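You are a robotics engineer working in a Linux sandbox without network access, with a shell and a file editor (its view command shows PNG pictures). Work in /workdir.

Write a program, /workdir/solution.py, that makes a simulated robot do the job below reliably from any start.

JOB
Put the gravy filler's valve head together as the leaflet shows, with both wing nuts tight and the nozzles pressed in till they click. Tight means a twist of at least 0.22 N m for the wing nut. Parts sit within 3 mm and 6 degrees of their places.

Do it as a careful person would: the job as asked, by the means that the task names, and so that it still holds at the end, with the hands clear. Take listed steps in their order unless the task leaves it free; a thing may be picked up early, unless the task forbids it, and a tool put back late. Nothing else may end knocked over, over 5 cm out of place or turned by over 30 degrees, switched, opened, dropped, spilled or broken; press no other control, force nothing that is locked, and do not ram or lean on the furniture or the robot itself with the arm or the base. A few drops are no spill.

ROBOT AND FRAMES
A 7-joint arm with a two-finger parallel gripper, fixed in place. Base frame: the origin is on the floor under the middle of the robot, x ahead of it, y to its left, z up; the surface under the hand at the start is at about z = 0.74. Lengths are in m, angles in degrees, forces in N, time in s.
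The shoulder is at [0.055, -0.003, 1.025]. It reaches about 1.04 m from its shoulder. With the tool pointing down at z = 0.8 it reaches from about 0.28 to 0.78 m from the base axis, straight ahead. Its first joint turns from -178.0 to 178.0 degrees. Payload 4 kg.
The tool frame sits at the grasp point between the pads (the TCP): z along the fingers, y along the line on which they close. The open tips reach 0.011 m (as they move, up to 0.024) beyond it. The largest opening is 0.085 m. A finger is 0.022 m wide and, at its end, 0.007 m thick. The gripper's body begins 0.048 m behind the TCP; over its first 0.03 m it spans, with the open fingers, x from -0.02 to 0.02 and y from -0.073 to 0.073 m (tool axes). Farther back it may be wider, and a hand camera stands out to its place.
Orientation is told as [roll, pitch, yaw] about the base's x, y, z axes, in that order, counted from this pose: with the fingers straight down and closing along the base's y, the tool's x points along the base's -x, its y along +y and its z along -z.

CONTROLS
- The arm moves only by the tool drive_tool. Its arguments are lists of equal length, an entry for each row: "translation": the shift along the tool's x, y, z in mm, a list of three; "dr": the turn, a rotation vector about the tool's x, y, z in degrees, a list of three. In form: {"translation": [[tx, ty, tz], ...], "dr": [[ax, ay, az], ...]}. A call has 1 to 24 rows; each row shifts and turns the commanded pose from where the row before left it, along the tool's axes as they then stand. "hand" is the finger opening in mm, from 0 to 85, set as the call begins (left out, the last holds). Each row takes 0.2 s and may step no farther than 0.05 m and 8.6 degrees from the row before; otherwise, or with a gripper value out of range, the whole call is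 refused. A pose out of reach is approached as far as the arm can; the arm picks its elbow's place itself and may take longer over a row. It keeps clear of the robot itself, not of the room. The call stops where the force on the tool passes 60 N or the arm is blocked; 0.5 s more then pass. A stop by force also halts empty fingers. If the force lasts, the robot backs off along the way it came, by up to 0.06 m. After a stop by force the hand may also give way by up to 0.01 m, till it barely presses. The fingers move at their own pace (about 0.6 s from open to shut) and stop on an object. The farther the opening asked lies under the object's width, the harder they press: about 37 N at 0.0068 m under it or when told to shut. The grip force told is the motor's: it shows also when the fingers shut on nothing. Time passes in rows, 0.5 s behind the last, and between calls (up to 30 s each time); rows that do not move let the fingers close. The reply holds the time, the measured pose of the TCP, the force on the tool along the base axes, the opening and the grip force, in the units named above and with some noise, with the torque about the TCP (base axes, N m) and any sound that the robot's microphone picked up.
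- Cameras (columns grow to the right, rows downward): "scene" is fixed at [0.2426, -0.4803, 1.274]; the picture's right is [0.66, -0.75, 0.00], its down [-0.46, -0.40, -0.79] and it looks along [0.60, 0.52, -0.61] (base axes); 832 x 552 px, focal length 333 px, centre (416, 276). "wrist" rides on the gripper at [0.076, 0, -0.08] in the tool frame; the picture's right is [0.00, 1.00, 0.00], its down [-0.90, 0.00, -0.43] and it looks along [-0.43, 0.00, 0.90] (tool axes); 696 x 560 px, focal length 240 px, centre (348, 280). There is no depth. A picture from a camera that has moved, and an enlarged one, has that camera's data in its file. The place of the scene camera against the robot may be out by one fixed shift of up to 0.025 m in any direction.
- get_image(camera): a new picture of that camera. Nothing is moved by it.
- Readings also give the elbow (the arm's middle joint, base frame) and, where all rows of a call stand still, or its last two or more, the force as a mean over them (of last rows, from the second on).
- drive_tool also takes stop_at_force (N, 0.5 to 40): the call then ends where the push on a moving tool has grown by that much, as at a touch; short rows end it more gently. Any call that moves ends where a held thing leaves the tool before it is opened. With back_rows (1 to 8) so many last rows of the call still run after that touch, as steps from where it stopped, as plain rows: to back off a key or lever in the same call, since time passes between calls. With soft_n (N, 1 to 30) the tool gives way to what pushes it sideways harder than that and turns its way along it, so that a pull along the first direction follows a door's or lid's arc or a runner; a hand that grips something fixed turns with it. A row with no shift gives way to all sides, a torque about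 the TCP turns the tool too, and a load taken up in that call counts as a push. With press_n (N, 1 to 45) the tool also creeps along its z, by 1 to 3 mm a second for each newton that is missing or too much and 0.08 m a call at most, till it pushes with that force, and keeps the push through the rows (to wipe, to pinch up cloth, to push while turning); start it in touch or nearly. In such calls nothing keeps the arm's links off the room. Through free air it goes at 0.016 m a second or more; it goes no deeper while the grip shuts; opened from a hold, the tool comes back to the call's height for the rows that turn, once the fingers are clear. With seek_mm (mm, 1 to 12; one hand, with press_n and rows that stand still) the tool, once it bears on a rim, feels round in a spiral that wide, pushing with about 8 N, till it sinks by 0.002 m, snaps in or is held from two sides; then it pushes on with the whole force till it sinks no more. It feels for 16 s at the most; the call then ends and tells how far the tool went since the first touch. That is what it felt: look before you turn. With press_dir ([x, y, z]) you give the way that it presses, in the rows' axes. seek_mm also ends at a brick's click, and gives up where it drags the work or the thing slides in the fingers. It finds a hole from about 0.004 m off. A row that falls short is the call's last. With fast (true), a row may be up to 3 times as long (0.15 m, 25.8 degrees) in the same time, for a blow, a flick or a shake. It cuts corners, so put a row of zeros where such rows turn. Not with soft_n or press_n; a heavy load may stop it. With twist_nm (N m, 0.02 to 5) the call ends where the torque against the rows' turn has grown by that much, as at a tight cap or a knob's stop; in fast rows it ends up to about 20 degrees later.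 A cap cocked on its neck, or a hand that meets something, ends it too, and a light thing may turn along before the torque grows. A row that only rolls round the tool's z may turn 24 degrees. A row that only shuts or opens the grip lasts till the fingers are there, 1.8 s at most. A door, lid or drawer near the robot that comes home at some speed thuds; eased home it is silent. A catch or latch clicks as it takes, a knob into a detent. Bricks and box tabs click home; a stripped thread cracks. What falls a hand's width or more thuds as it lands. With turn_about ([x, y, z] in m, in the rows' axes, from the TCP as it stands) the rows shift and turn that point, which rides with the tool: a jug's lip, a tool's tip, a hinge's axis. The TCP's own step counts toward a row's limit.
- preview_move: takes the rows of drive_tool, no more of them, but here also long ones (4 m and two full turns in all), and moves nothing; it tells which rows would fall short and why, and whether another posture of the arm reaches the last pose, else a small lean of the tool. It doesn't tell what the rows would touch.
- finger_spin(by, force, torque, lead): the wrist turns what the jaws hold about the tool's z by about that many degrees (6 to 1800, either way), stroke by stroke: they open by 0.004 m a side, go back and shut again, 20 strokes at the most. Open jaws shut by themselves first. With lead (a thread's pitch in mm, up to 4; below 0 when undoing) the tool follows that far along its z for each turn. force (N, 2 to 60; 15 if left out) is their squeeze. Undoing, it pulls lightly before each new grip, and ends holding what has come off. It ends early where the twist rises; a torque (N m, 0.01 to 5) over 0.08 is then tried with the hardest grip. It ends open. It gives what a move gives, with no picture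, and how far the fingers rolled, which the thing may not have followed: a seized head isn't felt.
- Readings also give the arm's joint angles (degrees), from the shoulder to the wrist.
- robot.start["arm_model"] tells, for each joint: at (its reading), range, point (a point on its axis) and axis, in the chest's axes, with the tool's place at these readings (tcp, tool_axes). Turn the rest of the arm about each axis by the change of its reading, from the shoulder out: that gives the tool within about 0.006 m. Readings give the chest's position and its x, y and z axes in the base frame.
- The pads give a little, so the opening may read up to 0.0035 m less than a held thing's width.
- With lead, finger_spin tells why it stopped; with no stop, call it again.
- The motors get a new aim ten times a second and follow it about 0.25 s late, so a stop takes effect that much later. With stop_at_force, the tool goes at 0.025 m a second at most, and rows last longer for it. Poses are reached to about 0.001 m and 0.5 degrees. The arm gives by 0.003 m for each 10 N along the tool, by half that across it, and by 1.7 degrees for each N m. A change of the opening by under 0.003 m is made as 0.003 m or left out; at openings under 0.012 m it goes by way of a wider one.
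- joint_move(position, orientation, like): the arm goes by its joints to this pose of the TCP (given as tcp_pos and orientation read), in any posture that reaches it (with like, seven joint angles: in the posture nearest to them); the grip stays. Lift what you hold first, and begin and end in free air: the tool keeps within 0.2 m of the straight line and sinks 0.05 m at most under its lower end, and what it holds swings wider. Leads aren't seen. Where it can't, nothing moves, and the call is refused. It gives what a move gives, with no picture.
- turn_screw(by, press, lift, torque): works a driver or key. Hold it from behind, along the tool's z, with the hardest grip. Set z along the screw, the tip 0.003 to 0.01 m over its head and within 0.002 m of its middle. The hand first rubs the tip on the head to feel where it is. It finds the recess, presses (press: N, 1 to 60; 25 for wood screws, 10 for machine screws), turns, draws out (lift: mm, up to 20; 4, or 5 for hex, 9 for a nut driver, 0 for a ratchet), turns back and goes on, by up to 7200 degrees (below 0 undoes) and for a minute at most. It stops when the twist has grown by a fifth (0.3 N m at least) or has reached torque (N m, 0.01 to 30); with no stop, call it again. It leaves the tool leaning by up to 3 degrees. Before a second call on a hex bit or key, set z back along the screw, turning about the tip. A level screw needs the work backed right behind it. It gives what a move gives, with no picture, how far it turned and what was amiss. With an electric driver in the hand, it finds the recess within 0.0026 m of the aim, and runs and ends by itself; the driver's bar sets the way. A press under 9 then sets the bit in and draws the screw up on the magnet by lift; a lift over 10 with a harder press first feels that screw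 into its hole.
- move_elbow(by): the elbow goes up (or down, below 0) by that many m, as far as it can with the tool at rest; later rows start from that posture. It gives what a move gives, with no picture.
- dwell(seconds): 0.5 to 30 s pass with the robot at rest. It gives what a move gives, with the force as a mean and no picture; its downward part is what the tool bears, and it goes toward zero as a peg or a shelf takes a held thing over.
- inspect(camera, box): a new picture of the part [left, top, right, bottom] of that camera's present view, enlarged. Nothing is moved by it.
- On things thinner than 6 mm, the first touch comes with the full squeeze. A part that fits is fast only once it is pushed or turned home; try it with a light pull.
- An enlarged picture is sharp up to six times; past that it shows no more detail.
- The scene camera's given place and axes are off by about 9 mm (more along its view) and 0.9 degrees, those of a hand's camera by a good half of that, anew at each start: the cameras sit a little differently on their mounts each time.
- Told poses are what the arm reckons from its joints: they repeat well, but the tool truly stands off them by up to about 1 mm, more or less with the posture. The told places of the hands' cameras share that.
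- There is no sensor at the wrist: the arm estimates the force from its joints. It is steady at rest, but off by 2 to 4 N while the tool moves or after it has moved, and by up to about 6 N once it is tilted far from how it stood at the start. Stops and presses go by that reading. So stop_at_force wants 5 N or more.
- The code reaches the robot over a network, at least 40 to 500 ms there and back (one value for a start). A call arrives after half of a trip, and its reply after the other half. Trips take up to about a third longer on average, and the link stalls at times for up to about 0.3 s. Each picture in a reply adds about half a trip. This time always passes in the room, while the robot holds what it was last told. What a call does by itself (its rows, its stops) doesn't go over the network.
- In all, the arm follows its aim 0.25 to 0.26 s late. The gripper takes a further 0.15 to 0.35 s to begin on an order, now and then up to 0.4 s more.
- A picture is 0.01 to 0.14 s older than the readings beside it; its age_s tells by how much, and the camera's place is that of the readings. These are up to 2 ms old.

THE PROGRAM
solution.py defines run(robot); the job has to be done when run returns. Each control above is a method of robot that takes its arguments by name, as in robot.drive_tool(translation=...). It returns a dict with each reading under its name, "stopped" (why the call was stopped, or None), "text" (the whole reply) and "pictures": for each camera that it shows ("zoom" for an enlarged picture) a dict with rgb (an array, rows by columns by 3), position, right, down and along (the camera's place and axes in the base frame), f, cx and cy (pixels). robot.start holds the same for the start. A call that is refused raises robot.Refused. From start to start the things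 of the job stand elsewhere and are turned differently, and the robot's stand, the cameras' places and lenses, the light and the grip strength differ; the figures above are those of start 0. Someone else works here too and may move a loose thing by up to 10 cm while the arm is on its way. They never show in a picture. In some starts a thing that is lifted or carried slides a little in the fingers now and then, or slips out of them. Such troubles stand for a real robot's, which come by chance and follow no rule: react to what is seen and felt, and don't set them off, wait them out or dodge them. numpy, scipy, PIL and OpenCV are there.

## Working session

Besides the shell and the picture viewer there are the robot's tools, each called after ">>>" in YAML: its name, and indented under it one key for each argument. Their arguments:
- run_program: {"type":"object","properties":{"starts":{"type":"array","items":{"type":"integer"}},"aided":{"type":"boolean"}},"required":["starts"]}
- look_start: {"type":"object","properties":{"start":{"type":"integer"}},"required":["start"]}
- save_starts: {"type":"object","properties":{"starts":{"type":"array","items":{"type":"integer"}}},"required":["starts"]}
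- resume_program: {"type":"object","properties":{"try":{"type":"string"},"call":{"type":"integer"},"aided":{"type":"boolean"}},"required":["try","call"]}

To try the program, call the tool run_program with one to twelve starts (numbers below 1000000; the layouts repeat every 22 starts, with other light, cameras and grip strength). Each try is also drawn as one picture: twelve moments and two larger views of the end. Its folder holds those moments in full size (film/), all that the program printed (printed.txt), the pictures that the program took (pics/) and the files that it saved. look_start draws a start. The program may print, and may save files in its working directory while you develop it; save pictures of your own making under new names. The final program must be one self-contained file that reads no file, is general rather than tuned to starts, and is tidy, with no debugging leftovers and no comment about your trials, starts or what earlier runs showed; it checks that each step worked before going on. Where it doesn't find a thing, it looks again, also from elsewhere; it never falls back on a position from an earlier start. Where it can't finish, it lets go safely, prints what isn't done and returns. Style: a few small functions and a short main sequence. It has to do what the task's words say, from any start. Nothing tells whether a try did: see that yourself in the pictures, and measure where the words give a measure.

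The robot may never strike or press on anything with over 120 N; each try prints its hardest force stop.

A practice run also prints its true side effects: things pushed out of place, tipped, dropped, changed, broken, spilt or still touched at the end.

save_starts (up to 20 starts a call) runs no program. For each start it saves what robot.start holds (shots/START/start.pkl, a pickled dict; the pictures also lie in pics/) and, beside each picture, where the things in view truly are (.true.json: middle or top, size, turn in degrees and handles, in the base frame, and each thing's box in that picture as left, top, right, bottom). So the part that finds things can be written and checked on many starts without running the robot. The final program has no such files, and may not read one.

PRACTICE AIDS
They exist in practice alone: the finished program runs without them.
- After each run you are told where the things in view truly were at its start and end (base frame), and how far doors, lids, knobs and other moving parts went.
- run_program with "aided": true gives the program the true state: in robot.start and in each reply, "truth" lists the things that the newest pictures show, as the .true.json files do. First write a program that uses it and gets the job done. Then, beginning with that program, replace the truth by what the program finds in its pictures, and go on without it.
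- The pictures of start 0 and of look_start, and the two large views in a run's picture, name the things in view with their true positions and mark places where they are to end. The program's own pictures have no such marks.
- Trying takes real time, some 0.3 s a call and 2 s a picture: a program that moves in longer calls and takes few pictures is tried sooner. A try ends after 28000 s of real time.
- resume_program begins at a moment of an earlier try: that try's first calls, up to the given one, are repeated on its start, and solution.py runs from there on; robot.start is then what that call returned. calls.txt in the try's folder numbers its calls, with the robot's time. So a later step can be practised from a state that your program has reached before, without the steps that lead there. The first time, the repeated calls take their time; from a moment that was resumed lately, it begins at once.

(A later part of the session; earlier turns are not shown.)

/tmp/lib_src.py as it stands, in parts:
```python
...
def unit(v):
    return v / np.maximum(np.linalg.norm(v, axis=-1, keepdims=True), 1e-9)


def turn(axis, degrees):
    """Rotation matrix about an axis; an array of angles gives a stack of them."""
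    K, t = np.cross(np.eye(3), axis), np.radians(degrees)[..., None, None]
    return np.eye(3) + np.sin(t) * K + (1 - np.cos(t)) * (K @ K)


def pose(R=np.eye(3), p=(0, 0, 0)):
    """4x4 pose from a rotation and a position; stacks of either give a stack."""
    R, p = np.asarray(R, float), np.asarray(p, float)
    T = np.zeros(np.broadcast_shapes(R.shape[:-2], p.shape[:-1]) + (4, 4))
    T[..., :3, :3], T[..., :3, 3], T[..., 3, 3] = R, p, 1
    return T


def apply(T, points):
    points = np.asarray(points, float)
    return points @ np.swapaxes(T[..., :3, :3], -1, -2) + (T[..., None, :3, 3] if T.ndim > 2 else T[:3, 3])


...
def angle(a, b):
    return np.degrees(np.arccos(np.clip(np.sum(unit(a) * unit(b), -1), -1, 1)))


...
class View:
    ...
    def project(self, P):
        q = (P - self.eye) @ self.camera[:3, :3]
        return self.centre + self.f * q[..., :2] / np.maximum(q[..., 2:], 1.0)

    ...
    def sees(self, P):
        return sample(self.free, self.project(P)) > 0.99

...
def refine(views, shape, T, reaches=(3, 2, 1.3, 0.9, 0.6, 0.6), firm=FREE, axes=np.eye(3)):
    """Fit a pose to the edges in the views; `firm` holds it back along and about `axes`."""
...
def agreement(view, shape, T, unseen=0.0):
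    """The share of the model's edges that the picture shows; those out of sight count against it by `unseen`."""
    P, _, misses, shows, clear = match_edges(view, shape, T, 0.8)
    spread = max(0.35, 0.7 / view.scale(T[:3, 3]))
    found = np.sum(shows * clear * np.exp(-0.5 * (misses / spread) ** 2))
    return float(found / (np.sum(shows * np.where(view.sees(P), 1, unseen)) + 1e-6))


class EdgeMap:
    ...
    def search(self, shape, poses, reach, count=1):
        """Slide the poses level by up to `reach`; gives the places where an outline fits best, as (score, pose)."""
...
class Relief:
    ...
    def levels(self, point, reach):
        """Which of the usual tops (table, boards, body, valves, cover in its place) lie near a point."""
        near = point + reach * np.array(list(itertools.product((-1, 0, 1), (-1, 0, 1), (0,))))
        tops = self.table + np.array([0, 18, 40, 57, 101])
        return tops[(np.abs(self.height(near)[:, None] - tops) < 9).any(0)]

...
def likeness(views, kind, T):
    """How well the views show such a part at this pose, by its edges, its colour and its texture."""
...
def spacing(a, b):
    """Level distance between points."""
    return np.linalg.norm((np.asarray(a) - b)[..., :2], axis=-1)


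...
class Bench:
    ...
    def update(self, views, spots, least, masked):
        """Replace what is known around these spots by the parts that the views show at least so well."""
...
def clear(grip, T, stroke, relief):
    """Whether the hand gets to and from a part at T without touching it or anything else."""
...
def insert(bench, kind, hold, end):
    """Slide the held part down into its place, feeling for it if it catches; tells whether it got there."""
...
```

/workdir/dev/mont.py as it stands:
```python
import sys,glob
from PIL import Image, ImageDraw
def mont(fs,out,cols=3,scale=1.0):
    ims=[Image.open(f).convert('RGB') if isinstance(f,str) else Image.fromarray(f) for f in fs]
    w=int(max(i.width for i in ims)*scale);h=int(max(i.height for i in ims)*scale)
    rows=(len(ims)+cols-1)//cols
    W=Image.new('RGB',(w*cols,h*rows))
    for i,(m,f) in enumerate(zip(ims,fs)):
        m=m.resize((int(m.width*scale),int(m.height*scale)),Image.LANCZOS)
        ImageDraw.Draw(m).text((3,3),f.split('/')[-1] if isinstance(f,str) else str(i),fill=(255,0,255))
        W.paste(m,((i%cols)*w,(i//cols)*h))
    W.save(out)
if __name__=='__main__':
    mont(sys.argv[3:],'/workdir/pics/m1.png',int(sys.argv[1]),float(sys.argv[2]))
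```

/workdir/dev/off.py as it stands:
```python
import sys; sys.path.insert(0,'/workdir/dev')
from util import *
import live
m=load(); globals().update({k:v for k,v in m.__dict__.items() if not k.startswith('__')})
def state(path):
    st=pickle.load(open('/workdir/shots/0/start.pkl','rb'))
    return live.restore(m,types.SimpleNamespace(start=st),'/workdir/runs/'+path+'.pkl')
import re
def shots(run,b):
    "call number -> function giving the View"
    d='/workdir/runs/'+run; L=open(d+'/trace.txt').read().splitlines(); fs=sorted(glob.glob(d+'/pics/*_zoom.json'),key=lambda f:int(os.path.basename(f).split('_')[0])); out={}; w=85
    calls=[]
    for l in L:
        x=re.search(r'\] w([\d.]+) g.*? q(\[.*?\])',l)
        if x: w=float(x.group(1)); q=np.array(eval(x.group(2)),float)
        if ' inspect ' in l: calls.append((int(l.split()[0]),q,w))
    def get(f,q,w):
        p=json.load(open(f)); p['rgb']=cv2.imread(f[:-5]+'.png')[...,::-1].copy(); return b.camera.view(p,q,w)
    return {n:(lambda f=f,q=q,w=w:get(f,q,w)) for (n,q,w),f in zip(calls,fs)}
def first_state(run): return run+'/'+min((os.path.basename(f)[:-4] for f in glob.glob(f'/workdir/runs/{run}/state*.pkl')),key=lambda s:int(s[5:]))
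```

```bash
cd /workdir && for s in 61 62 63 67 69 70 78 79 80 81 82; do echo "== $s"; grep -n 'take False\|hand False\|insert False\|placed 2\|DRAG\|TRAVEL\|REVIEWED\|plan None\|press False\|gauge None\|END' runs/025_start$s/log.txt | cut -d: -f2- | cut -c1-130; grep -c sweep runs/025_start$s/log.txt; done
```

```text
== 61
c278  plan None
c278  DRAG (0, [7.0, 39.0, 0.0]) 9s
c290  plan None
c290  DRAG (0, [7.0, 39.0, 0.0]) 8s
c308  plan None
c308  DRAG (0, [-7.0, 39.0, 0.0]) 8s
c1015  plan None
c1015  DRAG (50, [-46.0, -17.0, 0.0]) 4s
c1101  REVIEWED 17
c1168 END cpu 357 MB 345
24
== 62
c953  placed 2 noz score 0.33 [-0.7, -1.1, -0.0] true[-92.1, 52.7, -105.3] t90
c1027 END cpu 216 MB 356
0
== 63
c239  take False agree 0.81 moved [0.19, -0.15, 0.02] w 22.1
c261  insert False [-0.8, 2.8, 1.8] [-4.3, -11.2, 9.0] SEEK
c285  placed 2 val score 0.41 [-0.1, 0.4, -0.0] true[-0.8, 1.4, 2.7] t12
c285  REVIEWED 3
c589  TRAVEL STOP stopped in row 24: the held thing left the tool; the commanded pose is now the measured one [498.0, 267.0, 930.0
c593  REVIEWED 13
c1023  take False agree 0.84 moved [-0.12, -0.1, 0.02] w 37.5
c1029  REVIEWED 16
c1128 END cpu 269 MB 353
4
== 67
c210  REVIEWED 3
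c270  take False agree 0.04 moved [-0.0, -0.0, 0.0] w 21.7
c986 END cpu 178 MB 354
1
== 69
c145  insert False [0.4, 1.2, 1.8] [-0.9, -1.4, 10.3] SEEK
c153  REVIEWED 0
c967  placed 2 noz score 0.47 [-0.8, -1.1, 0.0] true[-0.4, 53.4, -0.0] t5
c982  TRAVEL STOP stopped in row 6: the held thing left the tool; the commanded pose is now the measured one [517.0, -438.0, 932.0
c989  REVIEWED 17
c1053  REVIEWED 18
c1070 END cpu 251 MB 354
0
== 70
c538  plan None
c538  DRAG (20, [-42.0, -35.0, 0.0]) 3s
c935  REVIEWED 16
c997  REVIEWED 18
c1014 END cpu 221 MB 356
0
== 78
c134  take False agree 0.06 moved [0.0, 0.01, 0.0] w 41.5
c212  REVIEWED 2
c593  plan None
c593  DRAG (30, [3.0, -20.0, 0.0]) 5s
c965  placed 2 noz score 0.23 [0.3, 0.3, -0.0] true[1.1, 2.8, 1.2] t7
c975  take False agree 0.23 moved [-0.0, 0.02, -0.0] w 36.7
c1058  take False agree 0.22 moved [0.05, -0.03, -0.0] w 36.7
c1068  take False agree 0.24 moved [-0.04, -0.02, -0.0] w 37.6
c1079  take False agree 0.22 moved [0.01, 0.04, -0.0] w 37.6
c1162  take False agree 0.19 moved [0.02, 0.05, -0.0] w 36.7
c1274  REVIEWED 18
c1291 END cpu 303 MB 346
49
== 79
c236  take False agree 0.03 moved [0.0, 0.0, 0.0] w 22.4
c389  take False agree 0.76 moved [0.04, -0.09, -0.0] w 52.4
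c398  REVIEWED 9
c936  placed 2 noz score 0.51 [-0.9, -0.1, 0.1] true[-2.1, -1.9, -0.3] t6
c969  placed 2 noz score 0.36 [-0.1, -0.9, 0.0] true[-2.2, 54.1, -0.3] t6
c1016 END cpu 212 MB 354
1
== 80
c177  REVIEWED 1
c209  REVIEWED 2
c245  take False agree 0.82 moved [-0.15, -0.11, 0.02] w 42.4
c298  REVIEWED 3
c631  REVIEWED 14
c687  REVIEWED 15
c1053  placed 2 noz score 0.54 [0.5, -0.5, 0.1] true[0.1, -0.4, 1.9] t1
c1117 END cpu 249 MB 345
4
== 81
c166  take False agree 0.88 moved [0.05, 0.09, 0.01] w 42.1
c170  REVIEWED 1
c497  take False agree 0.77 moved [0.08, -0.15, -0.01] w 21.8
c500  REVIEWED 13
c564  take False agree 0.72 moved [-0.04, 0.26, -0.04] w 21.8
c570  REVIEWED 14
c1012  placed 2 noz score 0.29 [0.4, -1.0, -0.0] true[-0.0, 114.9, -0.5] t5
c1018  REVIEWED 17
c1028  take False agree 0.24 moved [0.04, 0.05, -0.0] w 37.4
c1038  take False agree 0.17 moved [-0.01, -0.0, -0.0] w 36.7
c1048  take False agree 0.22 moved [-0.02, -0.0, 0.0] w 37.4
c1130  take False agree 0.13 moved [0.02, -0.01, -0.0] w 37.4
c1212  take False agree 0.23 moved [0.03, -0.02, -0.0] w 36.3
c1294  take False agree 0.13 moved [-0.04, -0.03, 0.0] w 37.4
c1460  insert False [-1.0, 0.8, 6.1] [0.1, -1.4, 0.2] SEEK
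c1475  REVIEWED 17
c1510  REVIEWED 18
c1527 END cpu 463 MB 358
120
== 82
c989  REVIEWED 18
c1006 END cpu 232 MB 347
0
```

```bash
cd /workdir && grep -v 'scores first\| sweep' runs/025_start78/log.txt | awk -F' ' '{n=substr($1,2)+0; if(n>=925) print}' | cut -c1-150; echo; grep -v 'scores first\| sweep' runs/025_start81/log.txt | awk -F' ' '{n=substr($1,2)+0; if(n>=985) print}' | cut -c1-150; ls runs/025_start78/v*.jpg | tail -32 | xargs -n1 basename | tr '\n' ' '
```

```text
c933  gauge -0.48 at [94.1, -550.6, 113.6] yaw 30 true[-0.1, 0.6, -0.4] t0 true[0.1, 0.8, 0.2] t0
c939 FIND nozzle [194.0, -393.0, 752.0] t 90 s 0.76 true[-0.1, 0.6, -0.3] t90 2s
c939  plan w 25 tilts 30 60 open 37 37 cost 1.45 1.0 to [256.0, -551.0, 857.0] 0 1s
c947  take True agree 0.5 moved [-0.31, 0.1, 0.01] w 24.8
c951  hand True agree 0.81 d [0.1, 0.3, -0.1] pitch -0.5 true [-0.5, 0.4, -0.6]
c954  insert True [1.1, 1.2, -0.7] [3.1, -14.5, 6.9] SEEK
c959  placed 1 noz score 0.3 [-0.4, 0.6, -0.0] true[1.1, 2.8, 1.2] t7
c965  placed 2 noz score 0.23 [0.3, 0.3, -0.0] true[1.1, 2.8, 1.2] t7
c971 FIND nozzle [257.0, -548.0, 863.0] t 7 s 0.66 true[-0.2, 0.1, -5.4] t7 4s
c971  plan w 25 tilts 7 0 open 37 37 cost 0.48 0.0 to [256.0, -551.0, 857.0] 0 0s
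c975  take False agree 0.23 moved [-0.0, 0.02, -0.0] w 36.7
c981 FIND nozzle [26.0, -509.0, 752.0] t 90 s 0.69 true[231.1, -39.3, 105.7] t7 3s
c981  plan w 25 tilts 15 0 open 37 37 cost 0.85 4.48 to [220.0, -421.0, 752.0] 90 8s
c989  take True agree 0.7 moved [-0.19, 0.16, -0.0] w 24.8
c997  set down True
c1003 FIND nozzle [215.0, -420.0, 752.0] t 90 s 0.67 true[42.0, -127.7, 105.7] t7 2s
c1003  plan w 25 tilts 45 45 open 37 37 cost 1.42 0.56 to [200.0, -551.0, 857.0] 0 0s
c1011  take True agree 0.46 moved [-0.28, 0.13, 0.0] w 24.4
c1015  hand True agree 0.78 d [0.6, 0.3, 0.3] pitch -0.3 true [5.4, -4.0, 74.7]
c1017  insert True [0.6, 0.6, 1.4] [2.6, -2.4, -2.0] 
c1022  placed 1 noz score 0.66 [1.0, 0.0, 0.1] true[57.1, 2.8, 1.2] t7
c1028 FIND nozzle [-95.0, -445.0, 752.0] t 90 s 0.76 true[352.5, -102.6, 105.7] t7 2s
c1028  plan w 25 tilts 30 60 open 37 37 cost 2.24 1.0 to [144.0, -551.0, 857.0] 0 0s
c1037  take True agree 0.7 moved [-0.17, 0.28, -0.02] w 24.8
c1041  hand True agree 0.78 d [0.4, 0.4, 0.1] pitch -0.3 true [11.4, -32.5, 117.8]
c1043  insert True [0.5, 0.4, 1.4] [0.0, -1.8, -0.2] 
c1048  placed 1 noz score 0.68 [0.8, -0.1, 0.1] true[113.1, 2.8, 1.2] t7
c1054 FIND nozzle [257.0, -548.0, 863.0] t 7 s 0.66 true[-0.0, 0.3, -5.4] t7 4s
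c1054  plan w 25 tilts 7 0 open 37 37 cost 0.48 0.0 to [256.0, -551.0, 857.0] 0 0s
c1058  take False agree 0.22 moved [0.05, -0.03, -0.0] w 36.7
c1064 FIND nozzle [257.0, -548.0, 863.0] t 7 s 0.65 true[-0.2, 0.3, -5.4] t7 3s
c1064  plan w 25 tilts 7 0 open 37 37 cost 0.48 0.0 to [256.0, -551.0, 857.0] 0 0s
c1068  take False agree 0.24 moved [-0.04, -0.02, -0.0] w 37.6
c1074 FIND nozzle [257.0, -548.0, 863.0] t 7 s 0.63 true[-0.1, 0.3, -5.4] t7 4s
c1074  plan w 25 tilts 7 0 open 37 37 cost 0.51 0.0 to [256.0, -551.0, 857.0] 0 0s
c1079  take False agree 0.22 moved [0.01, 0.04, -0.0] w 37.6
c1158 FIND nozzle [257.0, -548.0, 863.0] t 7 s 0.65 true[-0.2, 0.3, -5.4] t7 22s
c1158  plan w 25 tilts 10 8 open 37 37 cost 0.62 0.02 to [256.0, -551.0, 857.0] 0 0s
c1162  take False agree 0.19 moved [0.02, 0.05, -0.0] w 36.7
c1240 FIND nozzle [257.0, -548.0, 863.0] t 6 s 0.65 true[-0.2, 0.1, -5.4] t7 23s
c1240  plan w 25 tilts 29 30 open 37 37 cost 0.98 0.25 to [256.0, -551.0, 857.0] 0 0s
c1248  take True agree 0.29 moved [-0.0, 0.05, -0.0] w 24.8
c1257  hand True agree 0.54 d [4.7, 0.1, 4.0] pitch 0.2 true [4.4, 8.6, -29.9]
c1260  insert True [0.9, 1.5, 0.1] [-0.9, 2.0, -1.2] SEEK
c1265  placed 1 noz score 0.49 [-1.0, 1.1, 0.2] true[-1.9, 1.8, 1.2] t6
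c1268  placed 1 noz score 0.4 [-1.0, 0.7, 0.1] true[-1.9, 1.8, 1.2] t6
c1271  placed 1 noz score 0.68 [-0.0, 0.9, 0.1] true[110.1, 1.8, 1.2] t6
c1274  placed 1 noz score 0.66 [0.2, 0.9, 0.1] true[54.1, 1.8, 1.2] t6
c1274  REVIEWED 18
c1279  press True 1
c1284  press True 2
c1289  press True 3
c1291 END cpu 303 MB 346

c985 FIND nozzle [681.0, -192.0, 753.0] t 90 s 0.77 true[-130.9, 200.4, 104.1] t5 3s
c985  plan w 25 tilts 45 45 open 37 37 cost 1.42 0.56 to [550.0, -107.0, 857.0] 0 0s
c993  take True agree 0.78 moved [-0.25, 0.19, 0.02] w 25.0
c998  hand True agree 0.79 d [-0.0, 0.4, 0.2] pitch 0.3 true [45.3, -0.5, 116.5]
c1001  insert True [0.5, -2.6, 0.3] [0.9, -0.6, -1.2] SEEK
c1006  placed 1 noz score 0.19 [0.1, -0.0, -0.0] true[-0.0, 114.9, -0.5] t5
c1012  placed 2 noz score 0.29 [0.4, -1.0, -0.0] true[-0.0, 114.9, -0.5] t5
c1015  placed 1 noz score 0.84 [0.2, 0.2, 0.0] true[-0.1, 58.9, -0.5] t5
c1018  placed 1 noz score 0.49 [-0.1, 1.0, 0.0] true[-0.1, 2.9, -0.5] t5
c1018  REVIEWED 17
c1024 FIND nozzle [551.0, -110.0, 864.0] t 10 s 0.54 true[-1.0, 118.0, -7.3] t5 3s
c1024  plan w 25 tilts 10 0 open 37 37 cost 0.46 0.0 to [550.0, -107.0, 857.0] 0 0s
c1028  take False agree 0.24 moved [0.04, 0.05, -0.0] w 37.4
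c1034 FIND nozzle [551.0, -110.0, 864.0] t 10 s 0.55 true[-1.2, 117.9, -7.3] t5 2s
c1034  plan w 25 tilts 10 0 open 37 37 cost 0.46 0.0 to [550.0, -107.0, 857.0] 0 0s
c1038  take False agree 0.17 moved [-0.01, -0.0, -0.0] w 36.7
c1044 FIND nozzle [551.0, -110.0, 864.0] t 10 s 0.54 true[-1.1, 118.0, -7.3] t5 2s
c1044  plan w 25 tilts 7 8 open 37 37 cost 0.65 0.02 to [550.0, -107.0, 857.0] 0 0s
c1048  take False agree 0.22 moved [-0.02, -0.0, 0.0] w 37.4
c1126 FIND nozzle [551.0, -110.0, 864.0] t 10 s 0.53 true[-1.2, 117.7, -7.3] t5 36s
c1126  plan w 25 tilts 11 15 open 37 37 cost 0.64 0.06 to [550.0, -107.0, 857.0] 0 0s
c1130  take False agree 0.13 moved [0.02, -0.01, -0.0] w 37.4
c1208 FIND nozzle [551.0, -110.0, 864.0] t 10 s 0.55 true[-1.1, 117.8, -7.3] t5 37s
c1208  plan w 25 tilts 7 8 open 37 37 cost 0.68 0.02 to [550.0, -107.0, 857.0] 0 0s
c1212  take False agree 0.23 moved [0.03, -0.02, -0.0] w 36.3
c1290 FIND nozzle [551.0, -110.0, 864.0] t 10 s 0.54 true[-1.1, 117.7, -7.3] t5 37s
c1290  plan w 25 tilts 15 22 open 37 37 cost 0.82 0.14 to [550.0, -107.0, 857.0] 0 0s
c1294  take False agree 0.13 moved [-0.04, -0.03, 0.0] w 37.4
c1444 FIND nozzle [551.0, -110.0, 864.0] t 10 s 0.54 true[-1.1, 117.8, -7.3] t5 83s
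c1444  plan w 25 tilts 28 38 open 37 37 cost 1.03 0.39 to [550.0, -107.0, 857.0] 0 1s
c1452  take True agree 0.42 moved [-0.09, -0.24, -0.01] w 25.0
c1457  hand True agree 0.58 d [-0.2, 0.1, 0.1] pitch -0.9 true [60.3, 0.7, 109.6]
c1460  insert False [-1.0, 0.8, 6.1] [0.1, -1.4, 0.2] SEEK
c1468  set down True
c1472  placed 1 noz score 0.83 [0.0, -0.0, 0.0] true[-0.1, 58.9, -0.5] t4
c1475  placed 1 noz score 0.48 [-0.1, 1.1, 0.0] true[-0.1, 2.9, -0.5] t4
c1475  REVIEWED 17
c1481 FIND nozzle [441.0, -310.0, 762.0] t 0 s 0.76 true[108.8, 317.9, 94.5] t4 1s
c1481  plan w 25 tilts 0 0 open 37 37 cost 0.43 0.0 to [550.0, -107.0, 857.0] 0 0s
c1489  take True agree 0.82 moved [-0.11, 0.04, 0.01] w 25.4
c1493  hand True agree 0.69 d [0.1, -0.1, -0.1] pitch 0.4 true [116.3, 0.8, 49.0]
c1496  insert True [-0.5, 1.0, -0.2] [1.1, -2.7, -2.2] SEEK
c1501  placed 1 noz score 0.74 [-0.6, 0.2, 0.0] true[-0.0, 114.9, -0.5] t4
c1504  placed 1 noz score 0.56 [-0.5, 0.0, 0.1] true[-0.0, 114.9, -0.5] t4
c1507  placed 1 noz score 0.83 [0.1, 0.2, 0.0] true[-0.1, 58.9, -0.5] t4
c1510  placed 1 noz score 0.49 [-0.1, 1.0, 0.0] true[-0.1, 2.9, -0.5] t4
c1510  REVIEWED 18
c1515  press True 1
c1520  press True 2
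c1525  press True 3
c1527 END cpu 463 MB 358
v080_find.jpg v081_take.jpg v082_hand.jpg v083_placed.jpg v084_placed.jpg v085_find.jpg v086_take.jpg v087_find.jpg v088_take.jpg v089_find.jpg v090_take.jpg v091_hand.jpg v092_placed.jpg v093_find.jpg v094_take.jpg v095_hand.jpg v096_placed.jpg v097_find.jpg v098_take.jpg v099_find.jpg v100_take.jpg v101_find.jpg v102_take.jpg v103_find.jpg v104_take.jpg v105_find.jpg v106_take.jpg v107_hand.jpg v108_placed.jpg v109_placed.jpg v110_placed.jpg v111_placed.jpg 
```

```bash
cd /workdir && cat > dev/mk25.py <<'EOF'
from off import *
K={k.name[:3]:k for k in (*SMALL_PARTS,COVERS)}; H={s.kind:s.height for s in LEAFLET_STEPS}; NEXT={SEATS:POPPETS,POPPETS:SPRINGS,SPRINGS:TUBES}
def cases(pat='025'):
    "run, call, kind, tag, views, T, truth text"
    for d in sorted(glob.glob(f'/workdir/runs/{pat}_*')):
        run=os.path.basename(d); b=state(first_state(run)); S=shots(run,b); ks=sorted(S); L=open(d+'/log.txt').read().splitlines(); filled=set()
        for i,l in enumerate(L):
            x=re.search(r'c(\d+)  placed (\d) (\w+) score ([\d.]+) (\[.*?\]) ?(.*)',l)
            if not x: continue
            c,n,kind=int(x.group(1)),int(x.group(2)),K[x.group(3)]; views=[S[k]() for k in [k for k in ks if k<=c][-n:]]
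            at=lambda kind,u:b.body.T@pose(p=(u,0,H[kind])); us=(0,) if kind is COVERS else STUDS if kind is NUTS else POCKETS
            u=min(us,key=lambda u:np.linalg.norm(views[0].project(at(kind,u)[:3,3])-(348,280)))
            yield run,c,kind,n,views,at(kind,u),True,float(x.group(4)),x.group(6)
            if kind in NEXT and (NEXT[kind],u) not in filled: yield run,c,NEXT[kind],n,views,at(NEXT[kind],u),False,0,''
            filled.add((kind,u))
            if kind in (NOZZLES,SEATS):
                for w in us:
                    if (kind,w) not in filled and all(v.sees(at(kind,w)[None,:3,3])[0] for v in views): yield run,c,kind,n,views,at(kind,w),False,0,''
EOF
cat > /tmp/t_p2.py <<'EOF'
import sys; sys.path.insert(0,'/workdir/dev')
from mk25 import *
V={'old':((2,1.3,0.9,0.6),(1,1,5,300,300,100)),'a':((3,2,1.3,0.9,0.6),(0.3,0.3,2,30,30,100)),'b':((4,3,2,1.3,0.9,0.6),(0.1,0.1,1,10,10,100))}
D=collections.defaultdict(list)
for run,c,kind,n,views,T,ok,s0,tr in cases():
    row=[]
    for name,(re_,firm) in V.items():
        seen=refine(views,kind.shape,T,re_,firm)
        s=np.mean([agreement(v,kind.shape,seen) for v in views]) if kind.shape.clear else likeness(views,kind,seen)
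        row+=[s,gap(seen,T),angle(seen[:3,2],Z)]
    D[kind.name,ok].append(row)
    if ok and (s0<0.42 or n==2): print(run,c,kind.name,n,np.round(row,2),tr)
for key in sorted(D):
    v=np.array(D[key]); print(f'{str(key):24s}',len(v))
    for j,name in enumerate(V): print('    ',name,*(np.percentile(v[:,3*j+i],[0,3,10,50,90,97,100]).round(2) for i in range(3 if key[1] else 1)))
EOF
python /tmp/t_p2.py
```

```text
025_start61 1148 nozzle 1 [0.39 1.05 0.75 0.59 1.95 1.42 0.57 1.97 2.01] true[0.0, -1.9, 1.0] t7
025_start62 947 nozzle 1 [0.25 1.04 0.75 0.58 2.14 6.51 0.63 2.77 5.79] true[-92.1, 52.7, -105.3] t90
025_start62 953 nozzle 2 [0.33 1.33 1.91 0.52 2.28 2.12 0.73 2.91 6.06] true[-92.1, 52.7, -105.3] t90
025_start63 279 valve seat 1 [ 0.35  0.4   1.05  0.53  1.23  9.61  0.82  1.97 12.15] true[-0.8, 1.4, 2.7] t12
025_start63 285 valve seat 2 [ 0.4   0.37  3.32  0.54  0.81 12.24  0.64  2.38 11.27] true[-0.8, 1.4, 2.7] t12
025_start65 442 spring 1 [0.3  0.25 0.13 0.31 0.72 3.3  0.44 1.45 6.07] true[-6.3, 6.7, 2.1] t10
025_start65 448 spring 2 [0.21 0.39 0.74 0.22 0.16 1.37 0.26 0.78 5.31] true[-6.3, 6.7, 2.1] t10
025_start65 451 poppet 1 [0.29 0.4  0.72 0.31 0.58 1.88 0.34 0.65 1.85] true[-3.3, 4.7, 1.7] t10
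025_start65 457 poppet 2 [0.2  0.5  0.38 0.21 0.78 0.62 0.2  1.42 5.12] true[-3.3, 4.7, 1.7] t10
025_start65 460 valve seat 1 [0.3  0.17 0.22 0.32 0.49 3.57 0.33 0.51 7.43] true[-1.3, 1.7, 2.7] t170
025_start65 466 valve seat 2 [0.18 0.13 0.35 0.18 0.27 1.18 0.18 0.42 1.23] true[-1.3, 1.7, 2.7] t170
025_start69 960 nozzle 1 [0.39 1.25 0.22 0.63 2.16 1.89 0.61 2.2  1.28] true[-0.4, 53.4, -0.0] t5
025_start69 967 nozzle 2 [0.47 1.31 1.42 0.56 1.85 4.15 0.72 2.16 6.4 ] true[-0.4, 53.4, -0.0] t5
025_start78 959 nozzle 1 [0.31 0.73 0.87 0.37 0.99 2.09 0.47 1.73 6.86] true[1.1, 2.8, 1.2] t7
025_start78 965 nozzle 2 [0.23 0.46 0.79 0.46 2.04 2.13 0.56 2.67 5.14] true[1.1, 2.8, 1.2] t7
025_start78 1268 nozzle 1 [0.4  1.22 0.47 0.48 1.69 1.76 0.71 2.36 7.2 ] true[-1.9, 1.8, 1.2] t6
025_start79 930 nozzle 1 [0.36 0.91 1.89 0.52 1.98 2.01 0.53 2.04 2.16] true[-2.1, -1.9, -0.3] t6
025_start79 936 nozzle 2 [0.5  0.87 2.13 0.53 1.22 3.09 0.79 1.86 6.41] true[-2.1, -1.9, -0.3] t6
025_start79 962 nozzle 1 [0.2  0.38 1.61 0.36 1.81 5.44 0.36 1.92 5.19] true[-2.2, 54.1, -0.3] t6
025_start79 969 nozzle 2 [0.36 0.88 1.17 0.55 1.76 5.47 0.73 2.32 8.44] true[-2.2, 54.1, -0.3] t6
025_start80 1021 nozzle 1 [0.41 1.37 1.35 0.57 1.96 1.22 0.57 2.   1.21] true[-145.9, -471.4, -105.1] t90
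025_start80 1047 nozzle 1 [0.34 0.43 1.68 0.6  2.02 3.77 0.74 2.5  1.31] true[0.1, -0.4, 1.9] t1
025_start80 1053 nozzle 2 [0.54 0.71 1.46 0.55 1.22 1.33 0.66 2.01 0.6 ] true[0.1, -0.4, 1.9] t1
025_start81 1006 nozzle 1 [0.2  0.12 0.62 0.34 1.82 6.59 0.37 2.29 4.93] true[-0.0, 114.9, -0.5] t5
025_start81 1012 nozzle 2 [0.29 1.11 2.65 0.34 1.32 3.06 0.48 2.54 4.64] true[-0.0, 114.9, -0.5] t5
('cover', True)          18
     old [0.59 0.59 0.6  0.68 0.72 0.75 0.76] [0.28 0.34 0.4  0.6  0.92 1.   1.04] [0.13 0.15 0.22 0.44 1.04 1.52 1.63]
     a [0.58 0.59 0.6  0.69 0.73 0.75 0.76] [0.43 0.43 0.44 0.63 0.98 1.06 1.09] [0.12 0.13 0.19 0.49 1.15 1.58 1.7 ]
     b [0.59 0.59 0.6  0.69 0.72 0.76 0.77] [0.45 0.46 0.51 0.66 1.04 1.08 1.11] [0.08 0.11 0.19 0.42 1.2  1.55 1.71]
('nozzle', False)        14
     old [0.   0.   0.   0.   0.   0.05 0.09]
     a [0.   0.   0.   0.   0.   0.1  0.16]
     b [0.   0.   0.   0.   0.   0.12 0.2 ]
('nozzle', True)         68
     old [0.2  0.23 0.34 0.5  0.75 0.83 0.84] [0.03 0.22 0.45 0.88 1.23 1.52 1.56] [0.08 0.18 0.35 1.08 1.93 2.65 3.3 ]
     a [0.34 0.36 0.5  0.68 0.81 0.83 0.84] [0.04 0.25 0.57 1.3  2.03 2.2  2.66] [0.22 0.29 0.82 2.36 5.45 6.51 7.04]
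     b [0.36 0.47 0.57 0.76 0.81 0.83 0.84] [0.05 0.26 0.57 1.67 2.33 2.7  2.91] [0.24 0.33 1.08 4.13 6.41 6.99 8.44]
('poppet', False)        52
     old [0.01 0.02 0.02 0.03 0.04 0.07 0.09]
     a [0.01 0.01 0.02 0.03 0.04 0.07 0.1 ]
     b [0.01 0.02 0.02 0.04 0.05 0.09 0.11]
('poppet', True)         38
     old [0.2  0.33 0.67 0.78 0.86 0.91 0.92] [0.22 0.35 0.46 0.82 1.25 1.34 1.5 ] [0.05 0.1  0.18 0.37 0.62 0.71 0.82]
     a [0.21 0.34 0.66 0.79 0.86 0.91 0.93] [0.22 0.37 0.54 0.87 1.39 1.54 1.64] [0.05 0.14 0.18 0.38 0.68 1.82 6.43]
     b [0.2  0.38 0.66 0.79 0.86 0.91 0.92] [0.22 0.38 0.6  0.9  1.43 1.57 1.7 ] [0.07 0.1  0.21 0.35 0.96 4.76 6.98]
('sight tube', False)    42
     old [0.21 0.22 0.23 0.25 0.3  0.33 0.37]
     a [0.2  0.21 0.23 0.26 0.3  0.34 0.38]
     b [0.2  0.21 0.22 0.25 0.31 0.33 0.36]
('sight tube', True)     35
     old [0.44 0.48 0.5  0.59 0.68 0.68 0.71] [0.19 0.2  0.34 0.87 1.31 1.43 1.61] [0.08 0.08 0.12 0.25 0.92 1.28 1.38]
     a [0.44 0.48 0.5  0.62 0.68 0.69 0.71] [0.25 0.27 0.35 0.98 1.43 1.74 1.82] [0.07 0.07 0.09 0.23 0.66 1.19 1.28]
     b [0.44 0.48 0.5  0.63 0.68 0.69 0.71] [0.3  0.34 0.4  1.1  1.48 1.74 1.83] [0.06 0.08 0.12 0.23 0.58 0.8  1.48]
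('spring', False)        36
     old [0.   0.   0.   0.   0.   0.01 0.01]
     a [0. 0. 0. 0. 0. 0. 0.]
     b [0. 0. 0. 0. 0. 0. 0.]
('spring', True)         42
     old [0.21 0.34 0.53 0.66 0.73 0.76 0.8 ] [0.05 0.09 0.12 0.39 0.56 0.64 0.71] [0.13 0.41 0.62 1.19 1.98 2.09 2.98]
     a [0.22 0.37 0.59 0.73 0.78 0.79 0.83] [0.11 0.16 0.32 0.84 1.27 1.45 1.67] [0.39 0.77 1.41 3.74 5.45 6.46 6.61]
     b [0.26 0.48 0.68 0.75 0.81 0.83 0.83] [0.15 0.4  0.51 1.01 1.6  1.8  1.97] [1.57 1.96 2.52 5.38 7.76 8.68 9.38]
('valve seat', False)    17
     old [0. 0. 0. 0. 0. 0. 0.]
     a [0. 0. 0. 0. 0. 0. 0.]
     b [0. 0. 0. 0. 0. 0. 0.]
('valve seat', True)     54
     old [0.18 0.33 0.69 0.77 0.85 0.88 0.93] [0.03 0.08 0.15 0.38 0.58 0.74 0.76] [0.03 0.12 0.25 0.54 1.13 1.48 3.32]
     a [0.18 0.44 0.68 0.77 0.85 0.88 0.93] [0.07 0.17 0.19 0.42 0.73 0.82 1.23] [ 0.09  0.13  0.41  1.21  2.54  6.04 12.24]
     b [0.18 0.51 0.69 0.77 0.85 0.88 0.93] [0.15 0.2  0.23 0.46 0.78 1.32 2.38] [ 0.07  0.2   0.43  1.44  3.27  9.   12.15]
('wing nut', True)       26
     old [0.41 0.41 0.44 0.5  0.56 0.78 0.84] [0.06 0.08 0.11 0.28 0.44 0.6  0.69] [0.1  0.18 0.25 0.61 0.96 1.16 1.26]
     a [0.42 0.43 0.45 0.5  0.56 0.79 0.85] [0.09 0.11 0.16 0.34 0.52 0.66 0.86] [0.27 0.41 0.61 1.98 2.96 3.36 3.39]
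     b [0.38 0.41 0.43 0.49 0.56 0.78 0.85] [0.12 0.17 0.21 0.34 0.46 0.55 0.61] [ 0.36  0.45  0.89  2.7   4.51  6.74 10.76]
```

```bash
cd /workdir && cat > /tmp/t_drop.py <<'EOF'
import sys; sys.path.insert(0,'/workdir/dev')
from off import *
K={k.name:k for k in (*SMALL_PARTS,COVERS)}; os_=m.settled; cur=[]
def st(views,ground,part):
    T, tilt = part.T, angle(part.T[:3, 2], Z); off = tilt - 90 * round(tilt / 90)
    if abs(off) < part.kind.vague: T = pose(turn(unit(np.cross(T[:3, 2], Z)), off) @ T[:3, :3], T[:3, 3])
    drop = min(apply(T, part.shape.points)[:, 2].min() - ground.levels(part.p, 15), key=abs, default=0)
    R=os_(views,ground,part)
    if part.score>0.35: cur.append((part.kind.name,round(float(drop),1),round(tilt),round(likeness(views,part.kind,part.T),2),round(likeness(views,part.kind,R),2)))
    return R
m.settled=st; n=0
for d in sorted(glob.glob('/workdir/runs/025_*'))[int(sys.argv[1])::2]:
    run=os.path.basename(d); L=open(d+'/log.txt').read().splitlines(); sts=sorted(int(os.path.basename(f)[5:-4]) for f in glob.glob(d+'/state*.pkl'))
    for l in L:
        x=re.search(r'c(\d+) FIND ([a-z ]+) (\[.*?\])',l)
        if x and x.group(2)!='cover':
            c=int(x.group(1)); b=state(f'{run}/state{max(s for s in sts if s<c)}'); S=shots(run,b); views=[S[k]() for k in [k for k in sorted(S) if k<=c][-2:]]
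            cur.clear(); b.update(views,np.array([eval(x.group(3))]),0.35,False); n+=len(cur)
            for r in cur:
                if abs(r[1])>2 or r[4]<0.8*r[3]: print(run,c,r,l.split('s 0.')[1][2:],flush=True)
print(n)
EOF
export OMP_NUM_THREADS=1; (python /tmp/t_drop.py 0 > /tmp/d0.txt 2>&1 &); timeout 560 python /tmp/t_drop.py 1 > /tmp/d1.txt 2>&1; sleep 10; cat /tmp/d0.txt /tmp/d1.txt
```

```text
025_start61 392 ('spring', -2.9, 1, 0.44, 0.48)  true[0.2, 0.1, 0.1] t90 49s
025_start63 397 ('spring', 2.2, 0, 0.67, 0.6)  true[-0.3, 0.3, 0.3] t0 1s
025_start67 358 ('spring', 2.3, 1, 0.65, 0.49)  true[-1.0, 1.2, -0.5] t0 2s
025_start70 274 ('spring', -2.2, 89, 0.44, 0.4)  true[-0.3, -1.3, 0.2] t0 5s
025_start81 304 ('spring', 2.2, 1, 0.66, 0.61)  true[-0.5, 1.3, 0.1] t0 2s
025_start81 1024 ('nozzle', -6.0, 10, 0.64, 0.26)  true[-1.0, 118.0, -7.3] t5 3s
025_start81 1034 ('nozzle', -5.8, 10, 0.64, 0.28)  true[-1.2, 117.9, -7.3] t5 2s
025_start81 1044 ('nozzle', -6.0, 10, 0.63, 0.27)  true[-1.1, 118.0, -7.3] t5 2s
025_start62 959 ('nozzle', -6.5, 6, 0.64, 0.24)  true[-90.3, 55.0, -111.9] t90 3s
025_start69 284 ('poppet', 4.0, 0, 0.7, 0.7) true[0.8, -0.9, -0.0] t0 5s
025_start78 165 ('spring', 0.1, 6, 0.4, 0.3) true[0.3, 1.2, 0.2] t90 5s
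025_start78 327 ('spring', 2.6, 0, 0.64, 0.53)  true[-0.1, 1.2, 0.8] t0 2s
025_start78 971 ('nozzle', -5.6, 7, 0.66, 0.24)  true[-0.2, 0.1, -5.4] t7 4s
025_start78 1054 ('nozzle', -5.3, 7, 0.66, 0.28)  true[-0.0, 0.3, -5.4] t7 4s
025_start78 1064 ('nozzle', -5.2, 7, 0.65, 0.27)  true[-0.2, 0.3, -5.4] t7 3s
025_start78 1074 ('nozzle', -5.5, 7, 0.63, 0.28)  true[-0.1, 0.3, -5.4] t7 4s
025_start78 1158 ('nozzle', -5.3, 7, 0.65, 0.26)  true[-0.2, 0.3, -5.4] t7 22s
025_start78 1240 ('nozzle', -5.6, 6, 0.65, 0.27)  true[-0.2, 0.1, -5.4] t7 23s
025_start80 404 ('spring', 2.2, 1, 0.71, 0.58)  true[-1.1, -0.3, 0.5] t0 4s
134
```

```bash
cd /workdir && grep -v 'scores first' runs/025_start61/log.txt | awk -F' ' '{n=substr($1,2)+0; if(n>=270 && n<=440) print}' | cut -c1-150; grep -v 'scores first' runs/025_start61/log.txt | awk -F' ' '{n=substr($1,2)+0; if(n>=1005) print}' | cut -c1-150; echo; grep -h -B3 REVIEWED runs/025_start{67,70,80,82}/log.txt | grep -v 'placed\|scores' | cut -c1-150 | head -40
```

```text
c272  placed 1 pop score 0.81 [0.4, -0.8, 0.1] true[1.0, -0.9, 0.0] t0
c278 FIND poppet [547.0, 236.0, 752.0] t 62 s 0.61 true[0.3, -0.6, -0.5] t62 8s
c278  plan None
c278  DRAG (0, [7.0, 39.0, 0.0]) 9s
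c290 FIND poppet [547.0, 235.0, 752.0] t 62 s 0.64 true[0.2, -0.4, -0.5] t62 6s
c290  plan None
c290  DRAG (0, [7.0, 39.0, 0.0]) 8s
c308 FIND poppet [547.0, 235.0, 752.0] t 63 s 0.65 true[0.2, -0.5, -0.5] t62 10s
c308  plan None
c308  DRAG (0, [-7.0, 39.0, 0.0]) 8s
c317  sweep [-95, -30, 15]
c320  sweep [-285, -30, 15]
c323  sweep [-95, 130, 15]
c326  sweep [-285, 130, 15]
c329  sweep [-95, -190, 15]
c332  sweep [-285, -190, 15]
c335  sweep [95, -30, 15]
c338  sweep [95, 130, 15]
c341  sweep [-95, 290, 15]
c344  sweep [95, -190, 15]
c347  sweep [-475, -30, 15]
c350  sweep [-285, 290, 15]
c353  sweep [-475, 130, 15]
c356  sweep [-475, -190, 15]
c359  sweep [95, 290, 15]
c362  sweep [-475, 290, 15]
c365  sweep [285, -30, 15]
c368  sweep [285, 130, 15]
c371  sweep [285, -190, 15]
c374  sweep [285, 290, 15]
c377  sweep [475, -30, 15]
c380  sweep [475, 130, 15]
c383  sweep [475, -190, 15]
c386  sweep [475, 290, 15]
c392 FIND poppet [543.0, 250.0, 752.0] t 90 s 0.66 true[0.2, 0.1, 0.1] t90 49s
c392  plan w 10 tilts 0 0 open 22 22 cost 1.5 5.74 to [420.0, -320.0, 752.0] 90 6s
c400  take True agree 0.84 moved [-0.06, -0.01, 0.0] w 9.6
c407  set down True
c413 FIND poppet [420.0, -321.0, 752.0] t 90 s 0.79 true[0.3, 0.7, 0.1] t90 2s
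c413  plan w 10 tilts 60 30 open 22 22 cost 2.99 0.25 to [550.0, 44.0, 797.0] 0 0s
c421  take True agree 0.83 moved [-0.1, 0.0, -0.0] w 9.2
c425  hand True agree 0.81 d [-0.3, -0.1, -0.2] pitch 0.2 true [0.4, 0.3, 0.2]
c427  insert True [0.5, 0.9, 0.1] [-1.5, -0.4, 5.5] 
c432  placed 1 pop score 0.79 [0.3, 0.4, -0.0] true[0.0, 0.1, 0.0] t180
c438 FIND spring [669.0, 495.0, 770.0] t 0 s 0.75 true[0.2, 0.0, 0.6] t0 2s
c438  plan w 17.4 tilts 15 15 open 29.4 29.4 cost 0.9 0.06 to [550.0, 156.0, 815.0] 0 1s
c1009  gauge 0.02 at [550.0, -6.2, 113.9] yaw 20 true[-0.0, 0.2, -0.8] t0 true[0.0, 0.1, 0.0] t0
c1015 FIND nozzle [841.0, -178.0, 752.0] t 90 s 0.84 true[-321.1, -143.8, -0.4] t90 2s
c1015  plan None
c1015  DRAG (50, [-46.0, -17.0, 0.0]) 4s
c1027 FIND nozzle [804.0, -175.0, 752.0] t 90 s 0.77 true[-283.8, -146.9, -0.4] t90 3s
c1027  plan w 16 tilts 8 8 open 28 28 cost 2.7 4.5 to [440.0, -200.0, 752.0] 90 7s
c1035  take True agree 0.78 moved [-0.25, 0.07, 0.01] w 15.5
c1042  set down True
c1048 FIND nozzle [441.0, -199.0, 752.0] t 90 s 0.83 true[78.6, -122.5, -0.5] t90 2s
c1048  plan w 25 tilts 45 45 open 37 37 cost 1.42 0.56 to [550.0, 156.0, 857.0] 0 0s
c1056  take True agree 0.8 moved [-0.28, 0.08, 0.02] w 24.4
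c1060  hand True agree 0.82 d [0.2, 0.0, 0.2] pitch -0.1 true [-447.5, -30.8, -227.1]
c1063  insert True [-0.9, 0.3, -0.5] [6.9, -6.3, 7.1] SEEK
c1068  placed 1 noz score 0.7 [-1.1, 0.2, 0.0] true[-30.0, -477.9, -105.0] t90
c1074 FIND nozzle [439.0, -41.0, 752.0] t 90 s 0.79 true[81.1, -281.3, -0.4] t90 2s
c1074  plan w 25 tilts 45 45 open 33 37 cost 1.92 0.56 to [550.0, 100.0, 857.0] 0 0s
c1082  take True agree 0.8 moved [0.01, 0.2, 0.04] w 24.8
c1087  hand True agree 0.8 d [-0.3, -0.1, -0.2] pitch 0.1 true [-408.4, -27.5, -187.7]
c1090  insert True [0.0, -0.9, 0.3] [1.5, -1.3, -1.7] SEEK
c1095  placed 1 noz score 0.57 [-0.4, -0.6, -0.0] true[-30.0, -421.9, -105.0] t90
c1098  placed 1 noz score 0.5 [-0.4, -0.3, 0.0] true[-30.0, -421.9, -105.0] t90
c1101  placed 1 noz score 0.68 [-1.1, 0.4, 0.1] true[-30.0, -477.9, -105.0] t90
c1101  REVIEWED 17
c1107 FIND nozzle [521.0, -323.0, 752.0] t 90 s 0.77 true[-0.9, 0.6, -0.5] t90 3s
c1107  plan w 44 tilts 0 0 open 56 56 cost 2.28 4.48 to [440.0, -200.0, 752.0] 90 7s
c1115  take True agree 0.85 moved [-0.24, 0.11, 0.0] w 44.0
c1122  set down True
c1128 FIND nozzle [441.0, -201.0, 752.0] t 90 s 0.8 true[-0.4, 0.1, -0.4] t90 2s
c1128  plan w 25 tilts 45 45 open 37 37 cost 1.42 0.56 to [550.0, 44.0, 857.0] 0 0s
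c1136  take True agree 0.78 moved [-0.29, 0.17, 0.0] w 24.4
c1140  hand True agree 0.79 d [-0.2, -0.0, -0.1] pitch -0.1 true [-0.7, 0.3, 0.3]
c1143  insert True [0.0, -2.1, -0.3] [-5.9, -3.5, 11.0] SEEK
c1148  placed 1 noz score 0.41 [-0.2, -1.3, -0.0] true[0.0, -1.9, 1.0] t7
c1153  press True 1
c1158  press True 2
c1166  press True 3
c1168 END cpu 357 MB 345

c210  REVIEWED 3
--
c935  REVIEWED 16
--
c997  REVIEWED 18
--
c169  insert True [-0.7, 0.3, 0.2] [-1.1, 0.0, 0.0] SEEK
c177  REVIEWED 1
--
c209  REVIEWED 2
--
c298  REVIEWED 3
--
c631  REVIEWED 14
--
c687  REVIEWED 15
--
c989  REVIEWED 18
```

```bash
cd /workdir && awk '$1>=279 && $1<=314' runs/025_start61/trace.txt | grep -v 'inspect\|dwell' | cut -c1-260; ls runs/025_start61/v0{2,3}*find.jpg; grep -h 'seek_mm' runs/025_start*/trace.txt | sed 's/.*q\[[^]]*\]//' | sed 's/\[[^]]*\]//' | sort | uniq -c
```

```text
279 w905 t537 drive_tool {'translation': 19, 'hand': 0} p[539.8, 236.2, 930.1] o[0.1, 0.3, 83.3] F[0.7, -0.6, 1.0] M[0.27, 0.06, 0.09] w0.0 g20.0 q[56, 46, 59, 79, -38, 77, -94] 
280 w906 t538 drive_tool {'translation': 3} p[539.9, 236.0, 835.7] o[0.2, -0.1, 83.4] F[-2.5, 0.4, 0.8] M[-0.02, -0.34, 0.1] w0.0 g20.2 q[55, 52, 54, 86, -45, 66, -89] 
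281 w907 t540 drive_tool {'translation': 5, 'stop_at_force': 12} p[539.2, 236.7, 810.5] o[0.1, 0.0, 83.4] F[-0.8, 0.4, 1.9] M[-0.07, -0.07, 0.22] w0.0 g20.5 q[55, 54, 53, 87, -47, 63, -88] 
282 w909 t543 drive_tool {'translation': 13, 'stop_at_force': 9} p[538.8, 237.0, 786.0] o[0.1, 0.0, 83.5] F[-0.2, -2.0, 1.1] M[0.38, -0.1, 0.15] w0.0 g20.5 q[54, 56, 51, 88, -48, 60, -86] 
283 w912 t546 drive_tool {'translation': 11, 'stop_at_force': 25} p[545.4, 276.2, 787.0] o[0.1, 0.0, 83.5] F[0.0, -2.4, -0.9] M[0.38, -0.17, 0.14] w0.0 g19.7 q[56, 58, 51, 82, -48, 63, -92] 
284 w913 t548 drive_tool {'translation': 4} p[546.5, 276.2, 836.7] o[0.0, -0.1, 83.5] F[-0.6, 0.6, -2.1] M[-0.04, 0.04, -0.06] w0.0 g20.3 q[57, 54, 54, 80, -45, 68, -94] 
285 w916 t553 drive_tool {'translation': 24, 'hand': 85} p[521.5, 172.9, 936.9] o[-0.2, 9.1, -154.7] F[0.3, -0.5, 2.1] M[0.21, 0.22, 0.11] w85.1 g0.1 q[40, 26, 29, 98, -18, 52, 22] 
288 w919 t556 drive_tool {'translation': 4, 'hand': 85} p[465.8, 291.4, 936.7] o[0.0, 9.1, -154.9] F[0.0, -1.4, 0.1] M[0.42, -0.2, 0.19] w85.1 g0.1 q[57, 27, 30, 96, -16, 52, 3] 
291 w953 t581 drive_tool {'translation': 9, 'hand': 0} p[539.4, 236.5, 929.2] o[0.0, 0.0, -96.9] F[-1.1, -0.4, -0.2] M[-0.12, -0.05, 0.01] w0.0 g19.9 q[35, 36, 15, 78, -9, 67, 64] 
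292 w955 t582 drive_tool {'translation': 3} p[539.7, 236.7, 835.7] o[-0.1, -0.1, -96.8] F[-0.6, 0.3, 0.1] M[-0.09, -0.18, 0.23] w0.0 g20.2 q[34, 43, 14, 85, -12, 54, 66] 
293 w956 t584 drive_tool {'translation': 5, 'stop_at_force': 12} p[539.1, 235.9, 810.6] o[-0.1, -0.1, -96.8] F[-0.2, -0.6, 0.4] M[0.08, 0.05, 0.18] w0.0 g20.6 q[34, 45, 13, 86, -12, 50, 66] 
294 w959 t587 drive_tool {'translation': 13, 'stop_at_force': 9} p[538.8, 236.4, 786.1] o[-0.1, -0.1, -96.8] F[0.2, -0.5, 2.6] M[0.2, 0.0, 0.18] w0.0 g15.3 q[33, 47, 12, 87, -12, 47, 67] 
295 w961 t589 drive_tool {'translation': 10, 'stop_at_force': 25} p[545.2, 275.9, 785.9] o[0.0, -0.1, -96.8] F[-1.6, -0.1, -0.2] M[0.13, -0.23, 0.14] w0.0 g20.1 q[36, 50, 12, 81, -12, 50, 63] 
296 w962 t591 drive_tool {'translation': 4} p[546.0, 275.2, 836.5] o[0.0, -0.1, -96.8] F[-0.8, -0.2, 0.2] M[0.03, -0.24, -0.02] w0.0 g20.0 q[37, 45, 14, 79, -12, 57, 62] 
297 w966 t595 drive_tool {'translation': 19, 'hand': 85} p[423.3, -254.4, 939.7] o[-0.1, 5.6, 156.7] F[0.2, -0.3, -0.1] M[0.48, 0.09, 0.12] w84.7 g0.0 q[-3, 25, 47, 103, -25, 56, 36] 
300 w969 t598 drive_tool {'translation': 4, 'hand': 85} p[475.3, -133.7, 940.2] o[0.0, 5.6, 156.7] F[-1.1, -1.6, 1.1] M[0.4, -0.19, 0.19] w84.7 g0.0 q[16, 24, 46, 104, -21, 55, 16] 
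303 w979 t606 drive_tool {'translation': 9, 'hand': 85} p[520.9, 173.9, 936.7] o[-0.2, 9.1, -154.9] F[0.0, -0.7, 0.0] M[0.07, -0.07, 0.18] w84.7 g0.0 q[40, 26, 30, 98, -19, 52, 22] 
306 w982 t608 drive_tool {'translation': 4, 'hand': 85} p[466.1, 291.9, 937.3] o[-0.1, 9.1, -155.1] F[1.0, -1.3, -0.7] M[0.35, -0.07, 0.05] w84.7 g0.0 q[58, 27, 31, 96, -16, 52, 3] 
309 w1027 t635 drive_tool {'translation': 16, 'hand': 0} p[553.7, 235.7, 929.4] o[0.0, -0.2, 98.1] F[-1.8, 0.2, 0.1] M[0.0, -0.2, 0.03] w0.0 g18.4 q[53, 45, 55, 76, -37, 76, -80] 
310 w1028 t636 drive_tool {'translation': 3} p[553.5, 235.8, 836.1] o[0.2, 0.0, 98.2] F[-0.9, -0.1, 1.5] M[-0.02, -0.21, 0.02] w0.0 g18.5 q[52, 52, 50, 83, -41, 65, -77] 
311 w1029 t638 drive_tool {'translation': 5, 'stop_at_force': 12} p[553.3, 237.0, 810.7] o[0.2, 0.1, 98.2] F[0.2, -0.1, 0.9] M[-0.05, 0.03, 0.26] w0.0 g18.4 q[51, 54, 48, 84, -43, 62, -76] 
312 w1032 t641 drive_tool {'translation': 13, 'stop_at_force': 9} p[553.6, 235.8, 788.2] o[0.1, 0.0, 98.2] F[-1.5, -0.5, 4.9] M[0.16, -0.1, 0.13] w0.0 g18.3 q[51, 56, 48, 85, -45, 60, -74] 
313 w1035 t644 drive_tool {'translation': 11, 'stop_at_force': 25} p[545.8, 274.6, 785.9] o[0.1, 0.1, 98.2] F[0.0, -1.1, 0.3] M[0.21, -0.19, 0.27] w0.0 g18.5 q[54, 57, 48, 82, -45, 61, -79] 
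314 w1036 t645 drive_tool {'translation': 4} p[546.6, 274.6, 836.3] o[0.1, 0.0, 98.2] F[-0.9, -0.8, -0.1] M[0.32, -0.06, 0.02] w0.0 g18.6 q[55, 53, 50, 80, -41, 66, -82] 
runs/025_start61/v020_find.jpg
runs/025_start61/v024_find.jpg
runs/025_start61/v025_find.jpg
runs/025_start61/v026_find.jpg
runs/025_start61/v027_find.jpg
runs/025_start61/v029_find.jpg
runs/025_start61/v033_find.jpg
runs/025_start61/v037_find.jpg
     31  the tool went since the first touch: 
     16  the tool went since the first touch:  | stopped in row 1: it sank and bears again, or is held from two sides; the commanded pose is now the measured one
```

```bash
cd /workdir && python dev/mont.py 2 1 runs/025_start61/v024_find.jpg runs/025_start61/v027_find.jpg; cat > /tmp/t_d.py <<'EOF'
import sys; sys.path.insert(0,'/workdir/dev')
from off import *
b=state('025_start61/state284'); p=min(b.loose,key=lambda q:spacing(q.p,(547,235,0))); print(p.T, apply(inv(b.body.T),p.p))
c=p.cloud; print(c[c[:,2]>c[:,2].max()-2].mean(0), c[:,2].max())
EOF
python /tmp/t_d.py
```

```text
[[ -0.07   0.47  -0.88 550.83]
 [ -1.     0.     0.08 259.24]
 [  0.04   0.88   0.47 752.47]
 [  0.     0.     0.     1.  ]] [-159.38    0.85   12.51]
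[547.12 259.59 763.84] 765.0975358493959
```

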